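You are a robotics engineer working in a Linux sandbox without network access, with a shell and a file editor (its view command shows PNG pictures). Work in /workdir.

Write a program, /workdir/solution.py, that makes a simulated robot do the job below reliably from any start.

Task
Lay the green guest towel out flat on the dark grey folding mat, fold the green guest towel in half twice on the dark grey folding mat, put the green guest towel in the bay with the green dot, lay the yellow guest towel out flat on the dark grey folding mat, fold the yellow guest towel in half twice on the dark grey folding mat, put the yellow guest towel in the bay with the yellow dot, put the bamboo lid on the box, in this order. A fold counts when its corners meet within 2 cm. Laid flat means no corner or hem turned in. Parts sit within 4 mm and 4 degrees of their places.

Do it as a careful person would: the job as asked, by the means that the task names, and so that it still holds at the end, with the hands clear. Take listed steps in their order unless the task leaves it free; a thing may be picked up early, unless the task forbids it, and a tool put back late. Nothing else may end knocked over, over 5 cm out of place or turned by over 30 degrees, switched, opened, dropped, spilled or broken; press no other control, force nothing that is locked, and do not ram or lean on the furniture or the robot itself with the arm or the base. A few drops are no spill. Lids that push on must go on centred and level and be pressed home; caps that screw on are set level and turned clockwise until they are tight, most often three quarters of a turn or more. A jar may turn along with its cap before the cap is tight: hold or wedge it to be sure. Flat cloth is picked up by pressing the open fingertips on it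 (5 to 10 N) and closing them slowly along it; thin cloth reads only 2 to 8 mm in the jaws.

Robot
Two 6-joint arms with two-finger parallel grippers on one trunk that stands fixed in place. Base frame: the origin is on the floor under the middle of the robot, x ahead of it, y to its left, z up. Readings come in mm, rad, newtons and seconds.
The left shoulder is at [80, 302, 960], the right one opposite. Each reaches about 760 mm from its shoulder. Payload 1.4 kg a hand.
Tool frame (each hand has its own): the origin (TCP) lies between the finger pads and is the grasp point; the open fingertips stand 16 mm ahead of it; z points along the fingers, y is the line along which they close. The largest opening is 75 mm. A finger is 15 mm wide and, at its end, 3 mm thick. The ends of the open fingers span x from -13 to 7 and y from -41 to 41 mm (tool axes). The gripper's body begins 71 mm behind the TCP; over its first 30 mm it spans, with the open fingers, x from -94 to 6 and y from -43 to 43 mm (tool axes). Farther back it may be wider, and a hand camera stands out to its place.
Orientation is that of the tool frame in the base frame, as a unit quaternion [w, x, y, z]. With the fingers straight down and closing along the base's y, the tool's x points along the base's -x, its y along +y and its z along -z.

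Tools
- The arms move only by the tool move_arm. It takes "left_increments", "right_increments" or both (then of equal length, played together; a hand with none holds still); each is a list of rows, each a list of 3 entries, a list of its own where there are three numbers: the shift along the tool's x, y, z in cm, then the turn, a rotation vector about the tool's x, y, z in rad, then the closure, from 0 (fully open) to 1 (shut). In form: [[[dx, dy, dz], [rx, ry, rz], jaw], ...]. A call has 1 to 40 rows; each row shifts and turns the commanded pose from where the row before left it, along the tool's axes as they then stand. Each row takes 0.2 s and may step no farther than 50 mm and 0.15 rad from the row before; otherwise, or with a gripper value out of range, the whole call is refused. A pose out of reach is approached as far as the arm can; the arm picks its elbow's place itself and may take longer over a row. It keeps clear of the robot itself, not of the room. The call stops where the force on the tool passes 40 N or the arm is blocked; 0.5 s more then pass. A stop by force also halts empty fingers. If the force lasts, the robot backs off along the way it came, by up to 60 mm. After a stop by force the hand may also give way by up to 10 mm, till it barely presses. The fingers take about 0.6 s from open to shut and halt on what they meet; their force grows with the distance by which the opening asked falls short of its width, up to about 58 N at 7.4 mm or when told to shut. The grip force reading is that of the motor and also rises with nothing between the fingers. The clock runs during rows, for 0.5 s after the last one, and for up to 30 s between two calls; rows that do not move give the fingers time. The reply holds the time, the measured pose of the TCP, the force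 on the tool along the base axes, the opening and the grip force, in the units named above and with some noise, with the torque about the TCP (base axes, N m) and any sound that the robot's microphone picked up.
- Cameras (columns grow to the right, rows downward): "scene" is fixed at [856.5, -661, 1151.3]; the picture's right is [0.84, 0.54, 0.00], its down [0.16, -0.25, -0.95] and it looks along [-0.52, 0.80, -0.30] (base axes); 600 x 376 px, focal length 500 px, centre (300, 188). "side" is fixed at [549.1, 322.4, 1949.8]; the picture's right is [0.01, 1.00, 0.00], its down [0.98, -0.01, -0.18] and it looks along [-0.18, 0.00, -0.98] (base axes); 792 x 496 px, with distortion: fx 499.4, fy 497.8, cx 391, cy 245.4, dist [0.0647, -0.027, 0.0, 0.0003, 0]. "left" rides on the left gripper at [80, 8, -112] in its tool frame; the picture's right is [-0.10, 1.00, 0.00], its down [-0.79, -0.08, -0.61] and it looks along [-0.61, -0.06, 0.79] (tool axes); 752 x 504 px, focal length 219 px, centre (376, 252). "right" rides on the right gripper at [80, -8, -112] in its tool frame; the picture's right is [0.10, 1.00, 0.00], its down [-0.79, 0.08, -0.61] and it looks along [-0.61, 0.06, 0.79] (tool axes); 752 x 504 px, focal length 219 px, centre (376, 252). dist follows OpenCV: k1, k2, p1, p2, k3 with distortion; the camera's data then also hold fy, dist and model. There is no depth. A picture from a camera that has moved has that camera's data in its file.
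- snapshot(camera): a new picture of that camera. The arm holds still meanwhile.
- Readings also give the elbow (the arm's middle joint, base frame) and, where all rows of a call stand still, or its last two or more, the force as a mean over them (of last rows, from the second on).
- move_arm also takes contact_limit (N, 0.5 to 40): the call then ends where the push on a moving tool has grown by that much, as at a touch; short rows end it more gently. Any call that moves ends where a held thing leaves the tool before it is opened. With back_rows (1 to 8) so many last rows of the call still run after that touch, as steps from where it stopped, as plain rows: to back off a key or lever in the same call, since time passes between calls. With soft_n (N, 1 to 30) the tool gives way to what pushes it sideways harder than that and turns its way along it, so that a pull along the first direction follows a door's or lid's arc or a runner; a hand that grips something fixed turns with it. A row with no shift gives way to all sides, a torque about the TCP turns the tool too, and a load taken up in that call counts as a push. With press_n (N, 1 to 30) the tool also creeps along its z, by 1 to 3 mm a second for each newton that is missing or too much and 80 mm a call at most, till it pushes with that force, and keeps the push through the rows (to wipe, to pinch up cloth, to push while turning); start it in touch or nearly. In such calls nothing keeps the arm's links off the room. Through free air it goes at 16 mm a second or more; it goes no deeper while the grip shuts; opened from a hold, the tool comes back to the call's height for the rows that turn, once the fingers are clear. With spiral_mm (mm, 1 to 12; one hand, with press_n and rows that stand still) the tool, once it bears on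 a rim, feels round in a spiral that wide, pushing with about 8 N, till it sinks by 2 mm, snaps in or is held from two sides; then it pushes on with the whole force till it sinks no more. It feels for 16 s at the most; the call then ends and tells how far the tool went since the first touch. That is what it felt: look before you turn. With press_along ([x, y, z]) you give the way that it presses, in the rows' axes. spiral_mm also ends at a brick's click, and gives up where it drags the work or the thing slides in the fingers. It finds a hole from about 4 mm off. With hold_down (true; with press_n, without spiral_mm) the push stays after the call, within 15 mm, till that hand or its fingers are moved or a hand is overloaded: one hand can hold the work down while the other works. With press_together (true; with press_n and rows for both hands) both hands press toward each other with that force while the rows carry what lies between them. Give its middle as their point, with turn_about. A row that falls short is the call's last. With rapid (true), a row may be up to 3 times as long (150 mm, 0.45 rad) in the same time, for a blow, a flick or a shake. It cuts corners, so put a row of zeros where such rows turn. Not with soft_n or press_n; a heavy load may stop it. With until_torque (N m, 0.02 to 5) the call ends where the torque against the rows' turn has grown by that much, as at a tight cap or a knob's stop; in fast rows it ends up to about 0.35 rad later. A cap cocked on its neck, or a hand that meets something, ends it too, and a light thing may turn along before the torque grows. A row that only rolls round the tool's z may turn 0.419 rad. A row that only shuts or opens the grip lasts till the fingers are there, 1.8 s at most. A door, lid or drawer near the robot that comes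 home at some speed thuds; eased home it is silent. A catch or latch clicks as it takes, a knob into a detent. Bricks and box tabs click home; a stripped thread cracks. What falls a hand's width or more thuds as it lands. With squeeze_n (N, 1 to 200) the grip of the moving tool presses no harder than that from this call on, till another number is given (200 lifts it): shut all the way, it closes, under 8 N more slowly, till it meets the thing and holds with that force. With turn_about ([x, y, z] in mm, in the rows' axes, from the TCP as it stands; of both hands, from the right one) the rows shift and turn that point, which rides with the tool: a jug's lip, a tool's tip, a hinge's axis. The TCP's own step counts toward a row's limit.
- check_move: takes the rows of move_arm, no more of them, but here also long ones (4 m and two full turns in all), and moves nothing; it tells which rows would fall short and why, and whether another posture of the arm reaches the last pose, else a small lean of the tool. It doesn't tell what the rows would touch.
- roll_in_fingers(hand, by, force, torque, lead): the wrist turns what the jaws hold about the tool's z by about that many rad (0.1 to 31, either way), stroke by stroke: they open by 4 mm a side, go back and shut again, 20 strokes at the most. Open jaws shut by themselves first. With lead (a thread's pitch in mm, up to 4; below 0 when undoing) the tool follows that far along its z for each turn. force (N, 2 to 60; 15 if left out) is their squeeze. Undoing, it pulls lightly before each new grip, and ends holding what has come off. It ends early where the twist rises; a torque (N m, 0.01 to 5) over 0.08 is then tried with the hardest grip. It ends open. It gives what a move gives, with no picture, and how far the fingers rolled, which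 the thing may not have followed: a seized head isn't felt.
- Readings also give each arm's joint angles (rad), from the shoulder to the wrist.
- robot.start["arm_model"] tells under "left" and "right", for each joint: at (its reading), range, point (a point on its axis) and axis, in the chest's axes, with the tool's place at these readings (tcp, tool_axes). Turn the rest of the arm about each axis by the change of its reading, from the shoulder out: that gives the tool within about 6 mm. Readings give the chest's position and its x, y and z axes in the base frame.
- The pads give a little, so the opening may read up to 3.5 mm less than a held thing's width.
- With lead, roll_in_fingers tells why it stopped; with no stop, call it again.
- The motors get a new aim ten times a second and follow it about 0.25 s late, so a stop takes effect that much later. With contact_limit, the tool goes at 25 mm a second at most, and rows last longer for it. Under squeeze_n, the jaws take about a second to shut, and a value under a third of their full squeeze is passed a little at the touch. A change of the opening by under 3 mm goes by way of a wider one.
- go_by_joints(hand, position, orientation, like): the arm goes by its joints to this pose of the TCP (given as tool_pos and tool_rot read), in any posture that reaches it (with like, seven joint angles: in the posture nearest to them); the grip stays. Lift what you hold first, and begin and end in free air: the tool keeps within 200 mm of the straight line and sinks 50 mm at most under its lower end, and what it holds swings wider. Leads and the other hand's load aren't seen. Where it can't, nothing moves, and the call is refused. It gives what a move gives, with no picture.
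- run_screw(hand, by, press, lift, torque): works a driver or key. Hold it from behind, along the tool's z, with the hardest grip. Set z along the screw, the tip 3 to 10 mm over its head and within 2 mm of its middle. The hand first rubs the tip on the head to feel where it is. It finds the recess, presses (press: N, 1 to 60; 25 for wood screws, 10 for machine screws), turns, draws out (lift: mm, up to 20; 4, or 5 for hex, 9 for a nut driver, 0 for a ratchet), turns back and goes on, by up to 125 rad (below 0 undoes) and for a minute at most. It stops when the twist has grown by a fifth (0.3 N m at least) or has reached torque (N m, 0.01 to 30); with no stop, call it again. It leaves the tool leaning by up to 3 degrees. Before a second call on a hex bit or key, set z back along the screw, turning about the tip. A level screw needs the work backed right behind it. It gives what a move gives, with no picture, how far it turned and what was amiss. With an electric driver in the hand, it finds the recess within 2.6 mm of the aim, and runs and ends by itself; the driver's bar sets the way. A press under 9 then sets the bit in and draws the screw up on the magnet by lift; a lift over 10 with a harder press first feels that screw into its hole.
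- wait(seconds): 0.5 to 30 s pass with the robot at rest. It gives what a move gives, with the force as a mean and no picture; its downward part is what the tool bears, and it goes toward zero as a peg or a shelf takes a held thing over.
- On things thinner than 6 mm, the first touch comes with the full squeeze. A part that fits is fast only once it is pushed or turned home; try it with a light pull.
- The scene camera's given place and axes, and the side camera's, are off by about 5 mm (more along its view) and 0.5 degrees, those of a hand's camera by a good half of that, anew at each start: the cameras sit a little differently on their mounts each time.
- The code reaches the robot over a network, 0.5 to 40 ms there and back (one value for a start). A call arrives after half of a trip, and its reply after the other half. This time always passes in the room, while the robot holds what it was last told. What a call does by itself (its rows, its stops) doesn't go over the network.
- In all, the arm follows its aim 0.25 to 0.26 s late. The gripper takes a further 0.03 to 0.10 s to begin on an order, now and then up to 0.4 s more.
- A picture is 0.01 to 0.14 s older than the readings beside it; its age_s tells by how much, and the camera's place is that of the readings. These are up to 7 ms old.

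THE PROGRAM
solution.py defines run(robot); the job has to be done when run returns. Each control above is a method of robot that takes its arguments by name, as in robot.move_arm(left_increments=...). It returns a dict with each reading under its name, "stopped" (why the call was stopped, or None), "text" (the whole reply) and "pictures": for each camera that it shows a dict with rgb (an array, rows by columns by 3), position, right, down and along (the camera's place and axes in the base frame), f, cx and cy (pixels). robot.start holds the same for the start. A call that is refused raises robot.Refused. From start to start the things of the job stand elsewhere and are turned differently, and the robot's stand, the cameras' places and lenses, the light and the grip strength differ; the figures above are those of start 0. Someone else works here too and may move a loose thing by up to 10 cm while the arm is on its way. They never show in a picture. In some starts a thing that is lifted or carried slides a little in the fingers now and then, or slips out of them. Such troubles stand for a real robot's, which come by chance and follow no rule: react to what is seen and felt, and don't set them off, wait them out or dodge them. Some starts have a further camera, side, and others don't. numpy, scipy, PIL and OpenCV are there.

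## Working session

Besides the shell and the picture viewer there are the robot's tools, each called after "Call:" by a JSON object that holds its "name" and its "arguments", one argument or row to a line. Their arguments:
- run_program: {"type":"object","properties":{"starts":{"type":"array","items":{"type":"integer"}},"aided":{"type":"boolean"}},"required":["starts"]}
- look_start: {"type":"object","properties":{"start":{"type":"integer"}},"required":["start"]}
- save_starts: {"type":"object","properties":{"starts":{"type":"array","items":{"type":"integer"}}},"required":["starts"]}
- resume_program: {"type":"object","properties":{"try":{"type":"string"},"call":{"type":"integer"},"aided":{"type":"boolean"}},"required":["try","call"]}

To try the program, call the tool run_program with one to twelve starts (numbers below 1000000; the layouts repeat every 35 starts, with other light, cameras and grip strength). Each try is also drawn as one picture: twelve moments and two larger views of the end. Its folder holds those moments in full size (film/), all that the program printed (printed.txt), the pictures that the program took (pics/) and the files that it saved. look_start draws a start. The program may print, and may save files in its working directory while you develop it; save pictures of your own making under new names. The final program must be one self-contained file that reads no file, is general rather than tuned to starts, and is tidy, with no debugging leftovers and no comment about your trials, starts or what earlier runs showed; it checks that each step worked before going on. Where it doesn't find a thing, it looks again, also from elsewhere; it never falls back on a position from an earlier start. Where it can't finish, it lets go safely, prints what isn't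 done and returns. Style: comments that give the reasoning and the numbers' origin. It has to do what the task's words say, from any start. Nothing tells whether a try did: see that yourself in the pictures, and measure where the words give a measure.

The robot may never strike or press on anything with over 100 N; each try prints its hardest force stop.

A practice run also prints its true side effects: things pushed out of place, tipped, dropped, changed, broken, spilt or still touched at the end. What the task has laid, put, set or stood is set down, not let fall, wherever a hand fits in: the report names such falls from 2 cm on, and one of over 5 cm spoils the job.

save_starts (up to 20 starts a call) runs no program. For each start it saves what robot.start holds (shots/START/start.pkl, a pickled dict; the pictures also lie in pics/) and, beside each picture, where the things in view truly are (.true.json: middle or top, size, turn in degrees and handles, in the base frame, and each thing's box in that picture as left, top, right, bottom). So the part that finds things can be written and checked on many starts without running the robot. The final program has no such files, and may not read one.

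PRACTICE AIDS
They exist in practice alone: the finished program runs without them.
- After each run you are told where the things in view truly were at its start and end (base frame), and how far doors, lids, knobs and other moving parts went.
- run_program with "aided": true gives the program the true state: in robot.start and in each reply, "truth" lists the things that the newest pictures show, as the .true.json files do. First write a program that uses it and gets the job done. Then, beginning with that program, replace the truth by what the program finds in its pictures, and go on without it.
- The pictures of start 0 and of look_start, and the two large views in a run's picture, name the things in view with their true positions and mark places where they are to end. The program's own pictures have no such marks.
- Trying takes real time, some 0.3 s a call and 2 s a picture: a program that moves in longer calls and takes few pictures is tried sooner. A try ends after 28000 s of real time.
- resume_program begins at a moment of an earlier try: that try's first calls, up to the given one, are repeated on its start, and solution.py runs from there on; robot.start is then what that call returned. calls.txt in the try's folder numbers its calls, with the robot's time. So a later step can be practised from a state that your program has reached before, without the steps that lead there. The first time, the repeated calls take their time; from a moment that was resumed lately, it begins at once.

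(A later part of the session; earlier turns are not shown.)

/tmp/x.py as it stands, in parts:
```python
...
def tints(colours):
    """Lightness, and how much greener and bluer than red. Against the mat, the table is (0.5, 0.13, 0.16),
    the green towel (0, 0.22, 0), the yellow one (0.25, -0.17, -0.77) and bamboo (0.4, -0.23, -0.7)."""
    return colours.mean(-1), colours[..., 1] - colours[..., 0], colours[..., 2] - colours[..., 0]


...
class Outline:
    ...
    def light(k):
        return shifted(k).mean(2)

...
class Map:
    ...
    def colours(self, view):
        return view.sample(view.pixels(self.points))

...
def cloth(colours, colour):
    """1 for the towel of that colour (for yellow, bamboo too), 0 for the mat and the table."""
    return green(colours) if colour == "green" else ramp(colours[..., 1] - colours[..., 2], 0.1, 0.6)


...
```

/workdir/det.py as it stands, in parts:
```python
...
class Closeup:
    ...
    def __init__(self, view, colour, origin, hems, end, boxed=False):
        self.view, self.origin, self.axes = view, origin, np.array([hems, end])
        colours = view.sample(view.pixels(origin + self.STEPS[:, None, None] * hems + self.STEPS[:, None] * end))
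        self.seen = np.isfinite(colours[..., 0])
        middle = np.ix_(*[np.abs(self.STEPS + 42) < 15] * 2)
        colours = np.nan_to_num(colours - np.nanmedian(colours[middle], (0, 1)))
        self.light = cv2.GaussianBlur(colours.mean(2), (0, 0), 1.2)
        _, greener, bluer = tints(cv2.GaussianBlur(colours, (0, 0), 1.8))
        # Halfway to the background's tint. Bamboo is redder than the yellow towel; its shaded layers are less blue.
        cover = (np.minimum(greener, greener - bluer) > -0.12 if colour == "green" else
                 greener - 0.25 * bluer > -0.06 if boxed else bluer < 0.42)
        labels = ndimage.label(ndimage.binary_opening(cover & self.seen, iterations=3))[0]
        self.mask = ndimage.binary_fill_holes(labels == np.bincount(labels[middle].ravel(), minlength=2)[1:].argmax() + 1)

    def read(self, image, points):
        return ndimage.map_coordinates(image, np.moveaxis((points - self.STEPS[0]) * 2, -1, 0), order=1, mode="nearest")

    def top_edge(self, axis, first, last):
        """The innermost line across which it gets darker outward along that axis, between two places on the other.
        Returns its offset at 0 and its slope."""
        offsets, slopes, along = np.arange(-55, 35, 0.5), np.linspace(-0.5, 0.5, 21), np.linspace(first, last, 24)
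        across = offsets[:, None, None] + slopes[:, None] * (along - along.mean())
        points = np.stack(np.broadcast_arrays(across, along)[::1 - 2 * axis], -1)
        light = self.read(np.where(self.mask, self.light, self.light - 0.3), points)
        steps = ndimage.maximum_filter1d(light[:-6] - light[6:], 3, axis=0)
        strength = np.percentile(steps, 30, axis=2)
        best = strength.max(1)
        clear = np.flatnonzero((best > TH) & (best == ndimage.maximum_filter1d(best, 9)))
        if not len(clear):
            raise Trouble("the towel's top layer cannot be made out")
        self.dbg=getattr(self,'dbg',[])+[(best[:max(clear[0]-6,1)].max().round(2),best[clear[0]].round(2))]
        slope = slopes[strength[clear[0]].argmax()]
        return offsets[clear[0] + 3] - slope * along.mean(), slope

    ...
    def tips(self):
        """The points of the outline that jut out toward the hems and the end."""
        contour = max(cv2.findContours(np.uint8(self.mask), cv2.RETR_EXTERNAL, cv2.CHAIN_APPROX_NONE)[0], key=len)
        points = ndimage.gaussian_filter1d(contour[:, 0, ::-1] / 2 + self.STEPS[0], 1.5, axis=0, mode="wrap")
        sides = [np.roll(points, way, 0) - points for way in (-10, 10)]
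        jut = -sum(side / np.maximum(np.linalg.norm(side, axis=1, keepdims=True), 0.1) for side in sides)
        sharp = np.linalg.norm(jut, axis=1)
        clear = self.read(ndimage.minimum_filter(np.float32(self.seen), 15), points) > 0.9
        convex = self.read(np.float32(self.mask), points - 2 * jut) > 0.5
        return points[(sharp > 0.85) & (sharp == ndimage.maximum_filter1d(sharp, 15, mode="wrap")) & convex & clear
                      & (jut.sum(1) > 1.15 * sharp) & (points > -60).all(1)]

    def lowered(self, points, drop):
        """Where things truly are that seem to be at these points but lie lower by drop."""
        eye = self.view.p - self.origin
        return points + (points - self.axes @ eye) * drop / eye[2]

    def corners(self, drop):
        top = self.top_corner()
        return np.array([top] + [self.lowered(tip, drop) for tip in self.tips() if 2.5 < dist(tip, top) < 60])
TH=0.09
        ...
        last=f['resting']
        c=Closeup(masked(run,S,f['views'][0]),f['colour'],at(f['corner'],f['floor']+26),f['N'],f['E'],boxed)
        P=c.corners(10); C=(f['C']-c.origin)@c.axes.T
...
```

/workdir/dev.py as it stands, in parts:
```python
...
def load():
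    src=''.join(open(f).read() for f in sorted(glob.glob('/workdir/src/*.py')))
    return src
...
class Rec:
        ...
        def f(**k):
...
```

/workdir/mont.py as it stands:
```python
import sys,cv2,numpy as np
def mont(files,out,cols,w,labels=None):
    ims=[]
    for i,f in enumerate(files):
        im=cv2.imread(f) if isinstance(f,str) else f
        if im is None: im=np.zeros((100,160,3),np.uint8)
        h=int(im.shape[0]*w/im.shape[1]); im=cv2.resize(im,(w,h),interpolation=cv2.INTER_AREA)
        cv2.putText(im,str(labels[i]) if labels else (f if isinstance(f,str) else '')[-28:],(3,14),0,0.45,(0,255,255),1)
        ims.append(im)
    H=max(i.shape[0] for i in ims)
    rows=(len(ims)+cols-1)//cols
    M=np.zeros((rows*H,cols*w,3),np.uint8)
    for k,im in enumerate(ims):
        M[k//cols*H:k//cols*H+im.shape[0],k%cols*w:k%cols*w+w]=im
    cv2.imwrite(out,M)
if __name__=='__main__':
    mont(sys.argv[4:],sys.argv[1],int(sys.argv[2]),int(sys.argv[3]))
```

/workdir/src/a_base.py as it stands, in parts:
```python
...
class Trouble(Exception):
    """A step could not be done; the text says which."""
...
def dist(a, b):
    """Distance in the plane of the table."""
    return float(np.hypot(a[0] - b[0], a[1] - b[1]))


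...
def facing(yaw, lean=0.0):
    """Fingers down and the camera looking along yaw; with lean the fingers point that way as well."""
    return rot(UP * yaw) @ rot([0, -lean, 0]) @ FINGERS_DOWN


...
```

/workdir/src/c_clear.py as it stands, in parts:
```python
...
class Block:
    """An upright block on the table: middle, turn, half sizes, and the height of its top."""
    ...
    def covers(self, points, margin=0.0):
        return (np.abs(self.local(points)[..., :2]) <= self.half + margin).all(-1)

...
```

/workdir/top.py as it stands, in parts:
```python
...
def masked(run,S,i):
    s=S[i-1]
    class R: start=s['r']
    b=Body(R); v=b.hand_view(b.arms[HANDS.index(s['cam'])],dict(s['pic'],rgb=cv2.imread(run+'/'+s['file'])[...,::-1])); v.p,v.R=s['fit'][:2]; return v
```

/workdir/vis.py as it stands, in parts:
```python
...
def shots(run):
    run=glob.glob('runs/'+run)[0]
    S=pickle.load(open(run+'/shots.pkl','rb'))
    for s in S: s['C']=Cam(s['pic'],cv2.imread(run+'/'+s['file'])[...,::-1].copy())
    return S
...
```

View /workdir/view/a.png

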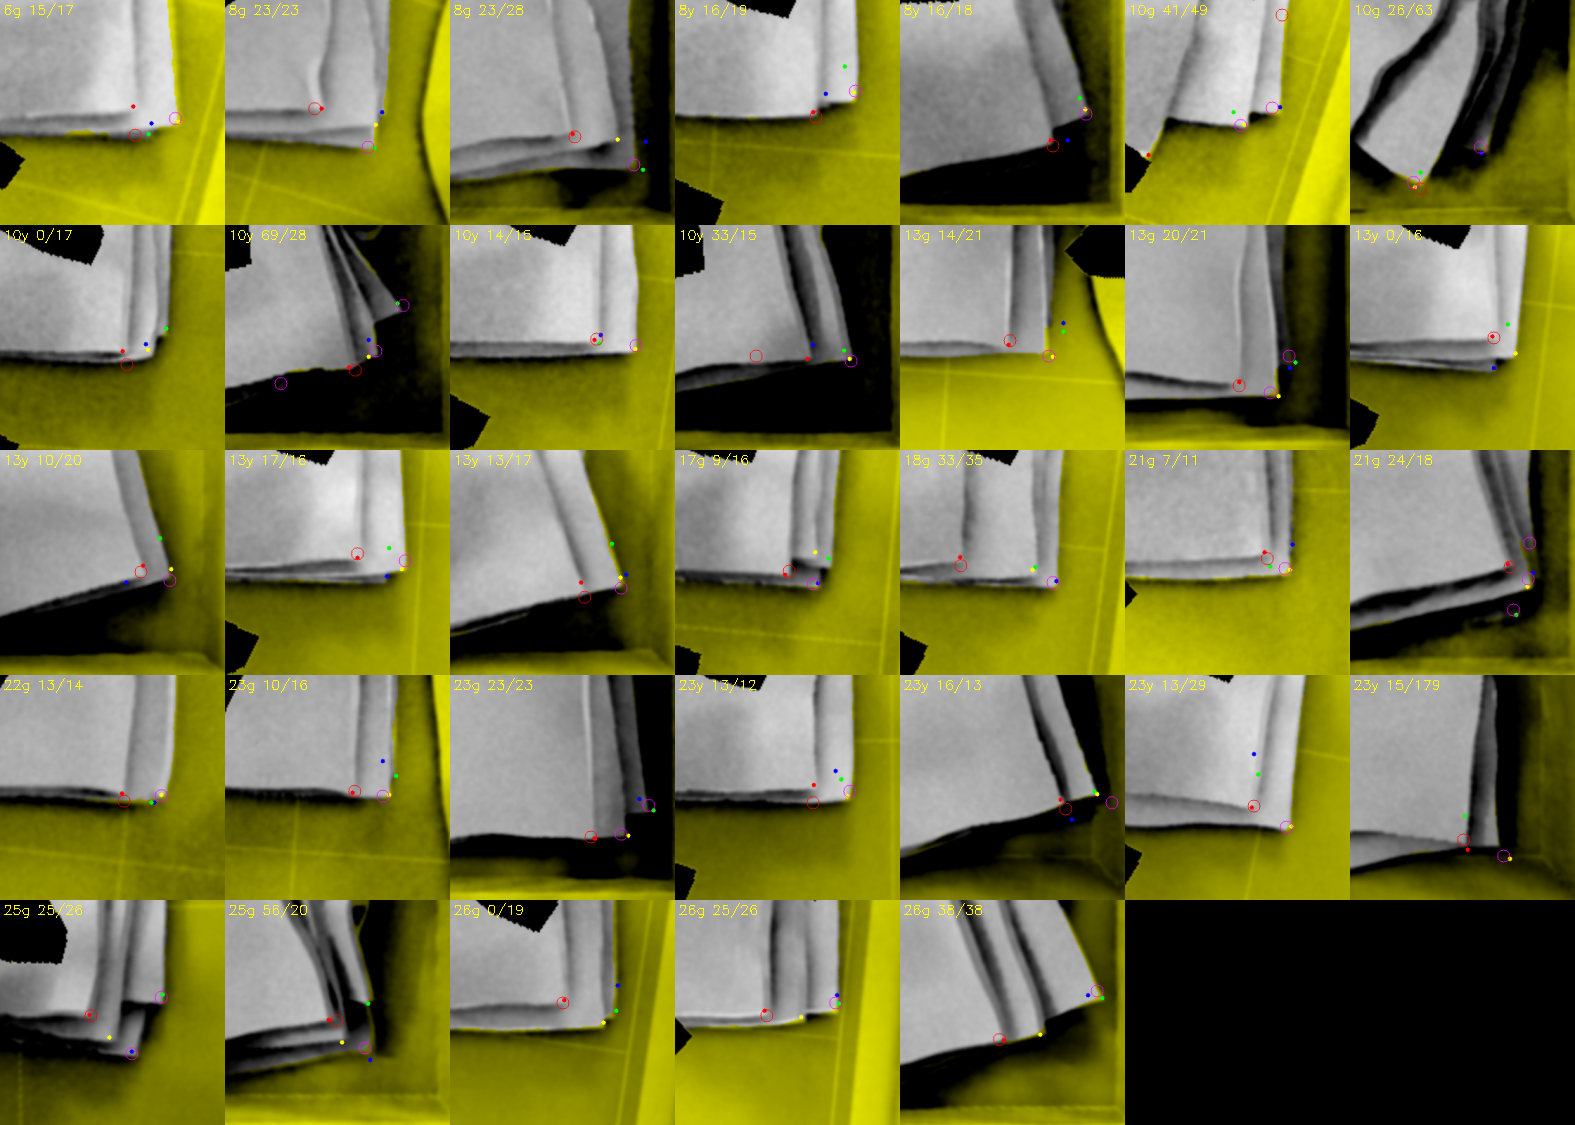

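```bash
cd /workdir; python - <<'E'
s=open('det.py').read()
a=s.index("        # Halfway"); b=s.index("        labels =")
s=s[:a]+'''        # Bamboo is redder than the yellow towel, whose shaded layers are redder too but also less blue.
        tint = np.minimum(greener, greener - bluer) if colour == "green" else greener - 0.25 * bluer if boxed else -bluer
        beyond = np.maximum.outer(self.STEPS, self.STEPS)
        cover = tint > (0.5 if boxed else 0.65) * np.median(tint[self.seen & (beyond > 14) & (beyond < 24)])
'''+s[b:]
s=s.replace("steps = ndimage.maximum_filter1d(light[:-6] - light[6:], 3, axis=0)","steps = ndimage.maximum_filter1d(light[:-4] - light[4:], 3, axis=0)")
s=s.replace("maximum_filter1d(best, 9)","maximum_filter1d(best, 5)").replace("offsets[clear[0] + 3]","offsets[clear[0] + 2]")
a=s.index("        return points[(sharp"); b=s.index("    def lowered")
s=s[:a]+'''        facing = clear & convex & (jut.sum(1) > 1.1 * sharp) & (sharp > 0.4) & (points > -70).all(1)
        if not facing.any():
            raise Trouble("the towel's corner cannot be made out")
        outmost = points[facing][points[facing].sum(1).argmax()]
        near = facing & (np.linalg.norm(points - outmost, axis=1) < 30) & (sharp > 0.65)
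        return [outmost, *points[near & (sharp == ndimage.maximum_filter1d(sharp, 11, mode="wrap"))]]

'''+s[b:]
s=s.replace("if 2.5 < dist(tip, top) < 60]","]").replace("TH=0.09","TH=0.085")
s=s.replace("f['views'][0]","f['views'][min(int(sys.argv[2]),len(f['views'])-1)]")
open('det.py','w').write(s)
E
python det.py 061 0
```

```text
6g 16/17     M T err [2. 0.] 0.07/0.42 0.04/0.24 0.05/0.45 0.04/0.24
8g 23/23     M T err [-0. -2.] 0.01/0.48 0.02/0.30 0.01/0.48 0.02/0.30
8g 25/28     B T err [ 1. -0.] 0.02/0.48 0.03/0.26 0.02/0.58 0.02/0.27
8y 16/19     M T err [2. 1.] 0.04/1.21 0.02/0.23 0.03/1.38 0.02/0.23
8y 19/18     B T err [0. 1.] 0.08/1.50 0.03/0.34 0.05/1.07 0.03/0.31
10g 49/49    M T err [1. 1.] 0.06/0.10 0.03/0.28 0.08/0.16 0.04/0.29
10g 27/63    B T err [-1. 42.] 0.05/0.86 0.05/1.40 0.03/0.71 0.02/1.37
10y 7/17     M T err [-0.  2.] 0.04/0.61 0.12/0.35 0.03/0.68 0.12/0.35
10y 30/28    B T err [1. 4.] 0.04/1.32 0.22/0.38 0.05/1.78 0.05/0.35
10y 14/15    M T err [0. 1.] 0.06/0.51 0.07/0.32 0.04/0.64 0.07/0.32
10y 11/15    B T err [1. 3.] 0.05/1.05 0.14/0.68 0.05/0.85 0.11/0.65
13g 15/21    M T err [-2.  0.] 0.01/0.56 0.04/0.67 0.01/0.56 0.04/0.67
13g 20/21    B T err [ 0. -0.] 0.02/0.87 0.03/0.29 0.02/0.82 0.03/0.30
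13y 11/16    M T err [0. 1.] 0.05/0.49 0.05/0.27 0.03/0.62 0.06/0.27
13y 9/20     B T err [ 2. -0.] 0.05/0.99 0.01/0.32 0.05/0.98 0.01/0.32
13y 17/16    M T err [-1.  0.] 0.06/0.66 0.04/0.27 0.05/0.66 0.03/0.27
13y 12/17    B T err [4. 2.] 0.06/1.13 0.02/0.40 0.05/1.16 0.02/0.40
17g 10/16    M T err [-1.  2.] 0.05/0.62 0.02/0.51 0.05/0.72 0.02/0.51
18g 33/35    M T err [3. 1.] 0.20/0.60 0.03/0.40 0.05/0.69 0.04/0.41
21g 8/11     M T err [2. 1.] 0.03/0.35 0.08/0.50 0.03/0.47 0.07/0.49
21g 15/18    B T err [2. 2.] 0.03/1.08 0.08/0.38 0.03/1.00 0.04/0.38
22g 13/14    M T err [-1.  1.] 0.02/0.63 0.02/0.39 0.02/0.68 0.02/0.39
23g 11/16    M T err [-1.  1.] 0.02/0.95 0.02/0.40 0.03/0.91 0.02/0.38
23g 24/23    B T err [ 1. -1.] 0.02/1.49 0.03/0.31 0.02/1.91 0.03/0.31
23y 13/12    M T err [ 2. -0.] 0.06/0.66 0.02/0.46 0.04/0.75 0.02/0.46
23y 28/13    B T err [3. 1.] 0.03/1.23 0.03/1.01 0.03/1.52 0.02/1.04
23y 13/29    M T err [-1.  2.] 0.06/0.37 0.05/0.34 0.04/0.45 0.09/0.33
23y 11/179   B T err [-1.  0.] 0.03/0.42 0.02/1.02 0.03/0.42 0.02/1.00
25g 26/26    M T err [ 0. -0.] 0.03/0.77 0.03/0.44 0.03/0.77 0.03/0.44
25g 17/20    B T err [-1.  1.] 0.02/0.99 0.02/0.50 0.02/0.95 0.02/0.50
26g 15/19    M T err [ 1. -0.] 0.04/0.52 0.03/0.30 0.04/0.54 0.03/0.30
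26g 24/26    M T err [2. 1.] 0.02/0.64 0.10/0.60 0.01/0.64 0.10/0.60
26g 38/38    B T err [-1. -0.] 0.03/1.23 0.02/0.42 0.02/1.23 0.02/0.42
```

View /workdir/view/a.png

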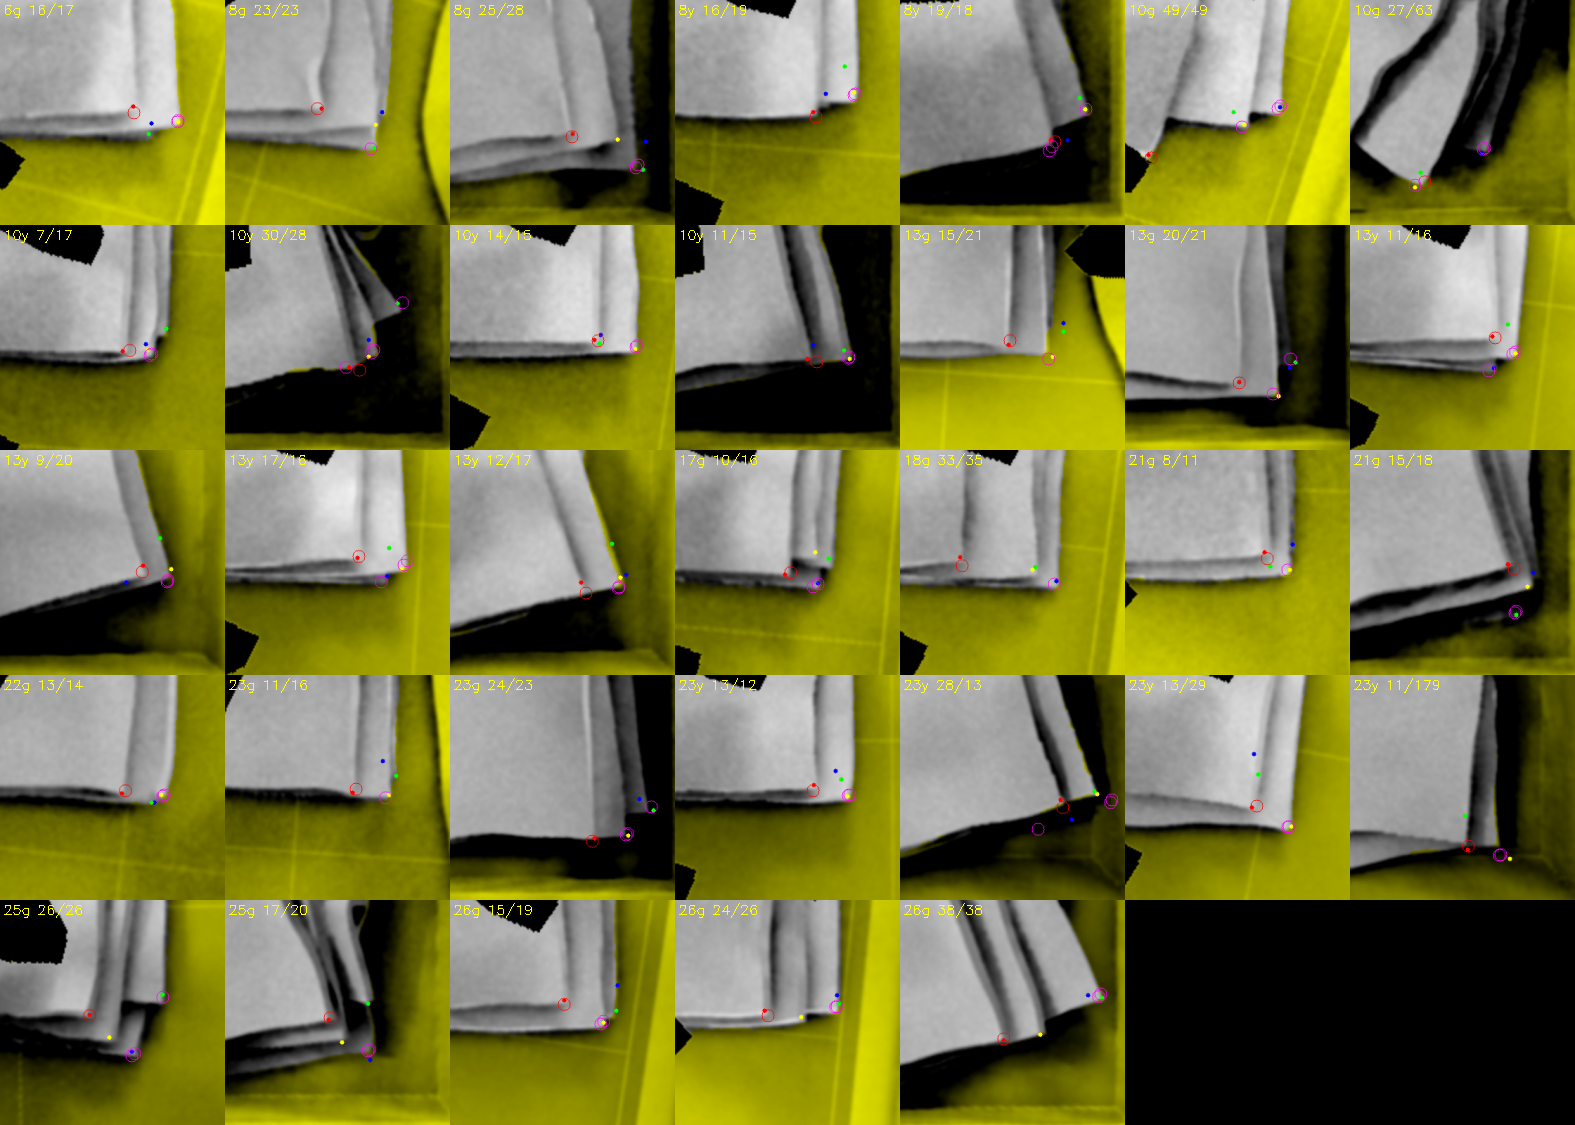

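```bash
cd /workdir; ls runs/061_start4 | grep -v "^s[0-9]"; cat > dist.py <<'E'
import pickle,glob,numpy as np,os
for d in sorted(glob.glob('runs/0[3-6]*')):
    if not os.path.exists(d+'/shots.pkl'): continue
    try: S=pickle.load(open(d+'/shots.pkl','rb'))
    except Exception: continue
    last={}
    for s in S:
        for t in s['truth']:
            n=t['name']
            if 'guest' in n or 'centre' not in t: continue
            c=np.array(t['centre'][:2])
            if n in last and 18<np.linalg.norm(c-last[n])<130: print(d,s['call'],n,(c-last[n]).round(),s['r']['time'])
            last[n]=c
E
python dist.py | head -40; python -c "
import pickle
S=pickle.load(open('runs/061_start4/shots.pkl','rb'))
for t in S[5]['truth']: print(t)"
```

```text
calls.txt
film
film.png
folds.pkl
log.txt
pics
printed.txt
shapes.pkl
shots.pkl
solution.py
states.pkl
{'name': 'green guest towel', 'centre': [502.0, 49.0, 758.0], 'corners': [[496.0, -73.0, 746.0], [630.0, 84.0, 756.0], [582.0, 127.0, 751.0], [391.0, 59.0, 744.0]], 'top_z': 794.0, 'own_corners': [[503.0, 100.0, 743.0], [428.0, 60.0, 743.0], [496.0, -73.0, 746.0], [626.0, 117.0, 773.0]], 'lies_open': 0.43}
{'name': 'dark grey folding mat', 'top': [465.0, -95.0, 740.0], 'size': [510.0, 370.0], 'yaw': -90.0}
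{'name': 'bay with the green dot', 'top': [385.0, 265.0, 746.0], 'size': [160.0, 160.0], 'yaw': -90.0}
{'name': 'yellow guest towel', 'centre': [462.0, -227.0, 755.0], 'corners': [[547.0, -267.0, 748.0], [586.0, -138.0, 743.0], [426.0, -122.0, 751.0], [395.0, -306.0, 752.0]], 'top_z': 786.0, 'own_corners': [[508.0, -221.0, 743.0], [415.0, -284.0, 743.0], [446.0, -203.0, 771.0], [586.0, -138.0, 743.0]], 'lies_open': 0.47}
{'name': 'bay with the yellow dot', 'top': [555.0, 265.0, 746.0], 'size': [160.0, 160.0], 'yaw': -90.0}
{'name': 'bamboo lid', 'centre': [440.0, -446.0, 758.0], 'size': [176.0, 346.0, 35.0], 'yaw': -90.0, 'tilt': 0, 'foot_top_z': [740.0, 775.0]}
{'name': 'bamboo towel box', 'centre': [470.0, 265.0, 767.0], 'size': [176.0, 346.0, 55.0], 'yaw': -90.0, 'tilt': 0, 'foot_top_z': [740.0, 795.0]}
{'name': 'red t-shirt', 'centre': [480.0, 528.0, 770.0], 'corners': [[467.0, 369.0, 773.0], [661.0, 531.0, 751.0], [432.0, 693.0, 750.0], [336.0, 612.0, 748.0]], 'top_z': 848.0, 'own_corners': [[432.0, 693.0, 750.0], [497.0, 608.0, 810.0], [608.0, 571.0, 751.0], [381.0, 621.0, 782.0]], 'lies_open': 0.19, 'neck': [543.0, 378.0, 752.0]}
```

```bash
cd /workdir; cat > hue.py <<'E'
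from dev import *
from top import masked
for run in sorted(glob.glob('runs/061*'))+sorted(glob.glob('runs/05[789]*'))[:14]:
    if not os.path.exists(run+'/shapes.pkl'): continue
    S=pickle.load(open(run+'/shots.pkl','rb')); St=pickle.load(open(run+'/states.pkl','rb')); d=St[min(St)]
    mat,box,lid=[Block(*d[k]) for k in('mat','box','lid')]
    f=[f for f in pickle.load(open(run+'/shapes.pkl','rb')) if f['colour']=='yellow'][:1]
    if not f: continue
    f=f[0]; out=[]
    for i in f['views'][:2]:
        v=masked(run,S,i); g=Map(Block(mat.p,mat.yaw,mat.half+(110,200),745),2.5); c=g.colours(v)
        l,gr,b=tints(c); grey=(abs(gr-.03)<.1)&(abs(b-.05)<.15)&mat.covers(g.points); c=c-np.median(c[grey],0); l,gr,b=tints(c)
        y=cloth(c,'yellow')>0.9
        for m in (y&mat.covers(g.points)&~lid.covers(g.points,25)&~box.covers(g.points,70),y&lid.covers(g.points,-10),y&box.covers(g.points,-5)):
            out.append('%.2f/%.2f=%.2f'%(np.median(gr[m]),np.median(b[m]),np.median(gr[m]/b[m])) if m.sum()>50 else '-')
        out.append('|')
    print(run[5:].ljust(14),*out)
E
python hue.py
```

```text
061_start10    -0.17/-0.80=0.22 -0.31/-1.02=0.31 -0.26/-0.89=0.30 | -0.17/-0.76=0.22 - -0.26/-0.85=0.30 |
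061_start13    -0.17/-0.79=0.22 -0.32/-1.03=0.32 -0.27/-0.87=0.31 | -0.17/-0.77=0.23 -0.27/-0.85=0.33 -0.26/-0.84=0.31 |
061_start17    -0.17/-0.77=0.21 -0.29/-0.95=0.31 -0.26/-0.87=0.30 | -0.17/-0.76=0.22 -0.27/-0.85=0.32 -0.25/-0.84=0.30 |
061_start18    -0.17/-0.79=0.22 -0.31/-0.97=0.32 -0.27/-0.88=0.31 | -0.17/-0.76=0.22 - -0.26/-0.84=0.31 |
061_start21    -0.17/-0.79=0.22 -0.31/-1.00=0.32 -0.27/-0.89=0.31 | -0.17/-0.77=0.22 -0.28/-0.86=0.32 -0.26/-0.85=0.30 |
061_start22    -0.18/-0.84=0.22 -0.33/-1.06=0.31 -0.27/-0.88=0.31 | -0.18/-0.77=0.23 - -0.25/-0.86=0.30 |
061_start23    -0.17/-0.79=0.22 -0.32/-1.02=0.31 -0.26/-0.86=0.31 | -0.17/-0.77=0.22 -0.26/-0.82=0.32 -0.26/-0.85=0.30 |
061_start25    -0.17/-0.79=0.22 -0.31/-1.00=0.31 -0.27/-0.88=0.31 | -0.17/-0.77=0.22 -0.27/-0.83=0.32 -0.25/-0.84=0.30 |
061_start26    -0.18/-0.80=0.22 -0.31/-0.97=0.32 -0.27/-0.88=0.32 | -0.17/-0.76=0.22 - -0.26/-0.84=0.31 |
061_start4     -0.17/-0.80=0.21 -0.31/-1.01=0.31 -0.27/-0.88=0.30 | -0.17/-0.76=0.22 - -0.25/-0.83=0.30 |
061_start6     -0.18/-0.81=0.22 -0.31/-0.99=0.31 -0.26/-0.88=0.30 | -0.18/-0.79=0.23 -0.29/-0.90=0.32 -0.25/-0.85=0.29 |
061_start8     -0.18/-0.82=0.22 -0.30/-0.97=0.31 -0.26/-0.89=0.30 | -0.18/-0.78=0.23 -0.27/-0.83=0.32 -0.25/-0.85=0.30 |
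```

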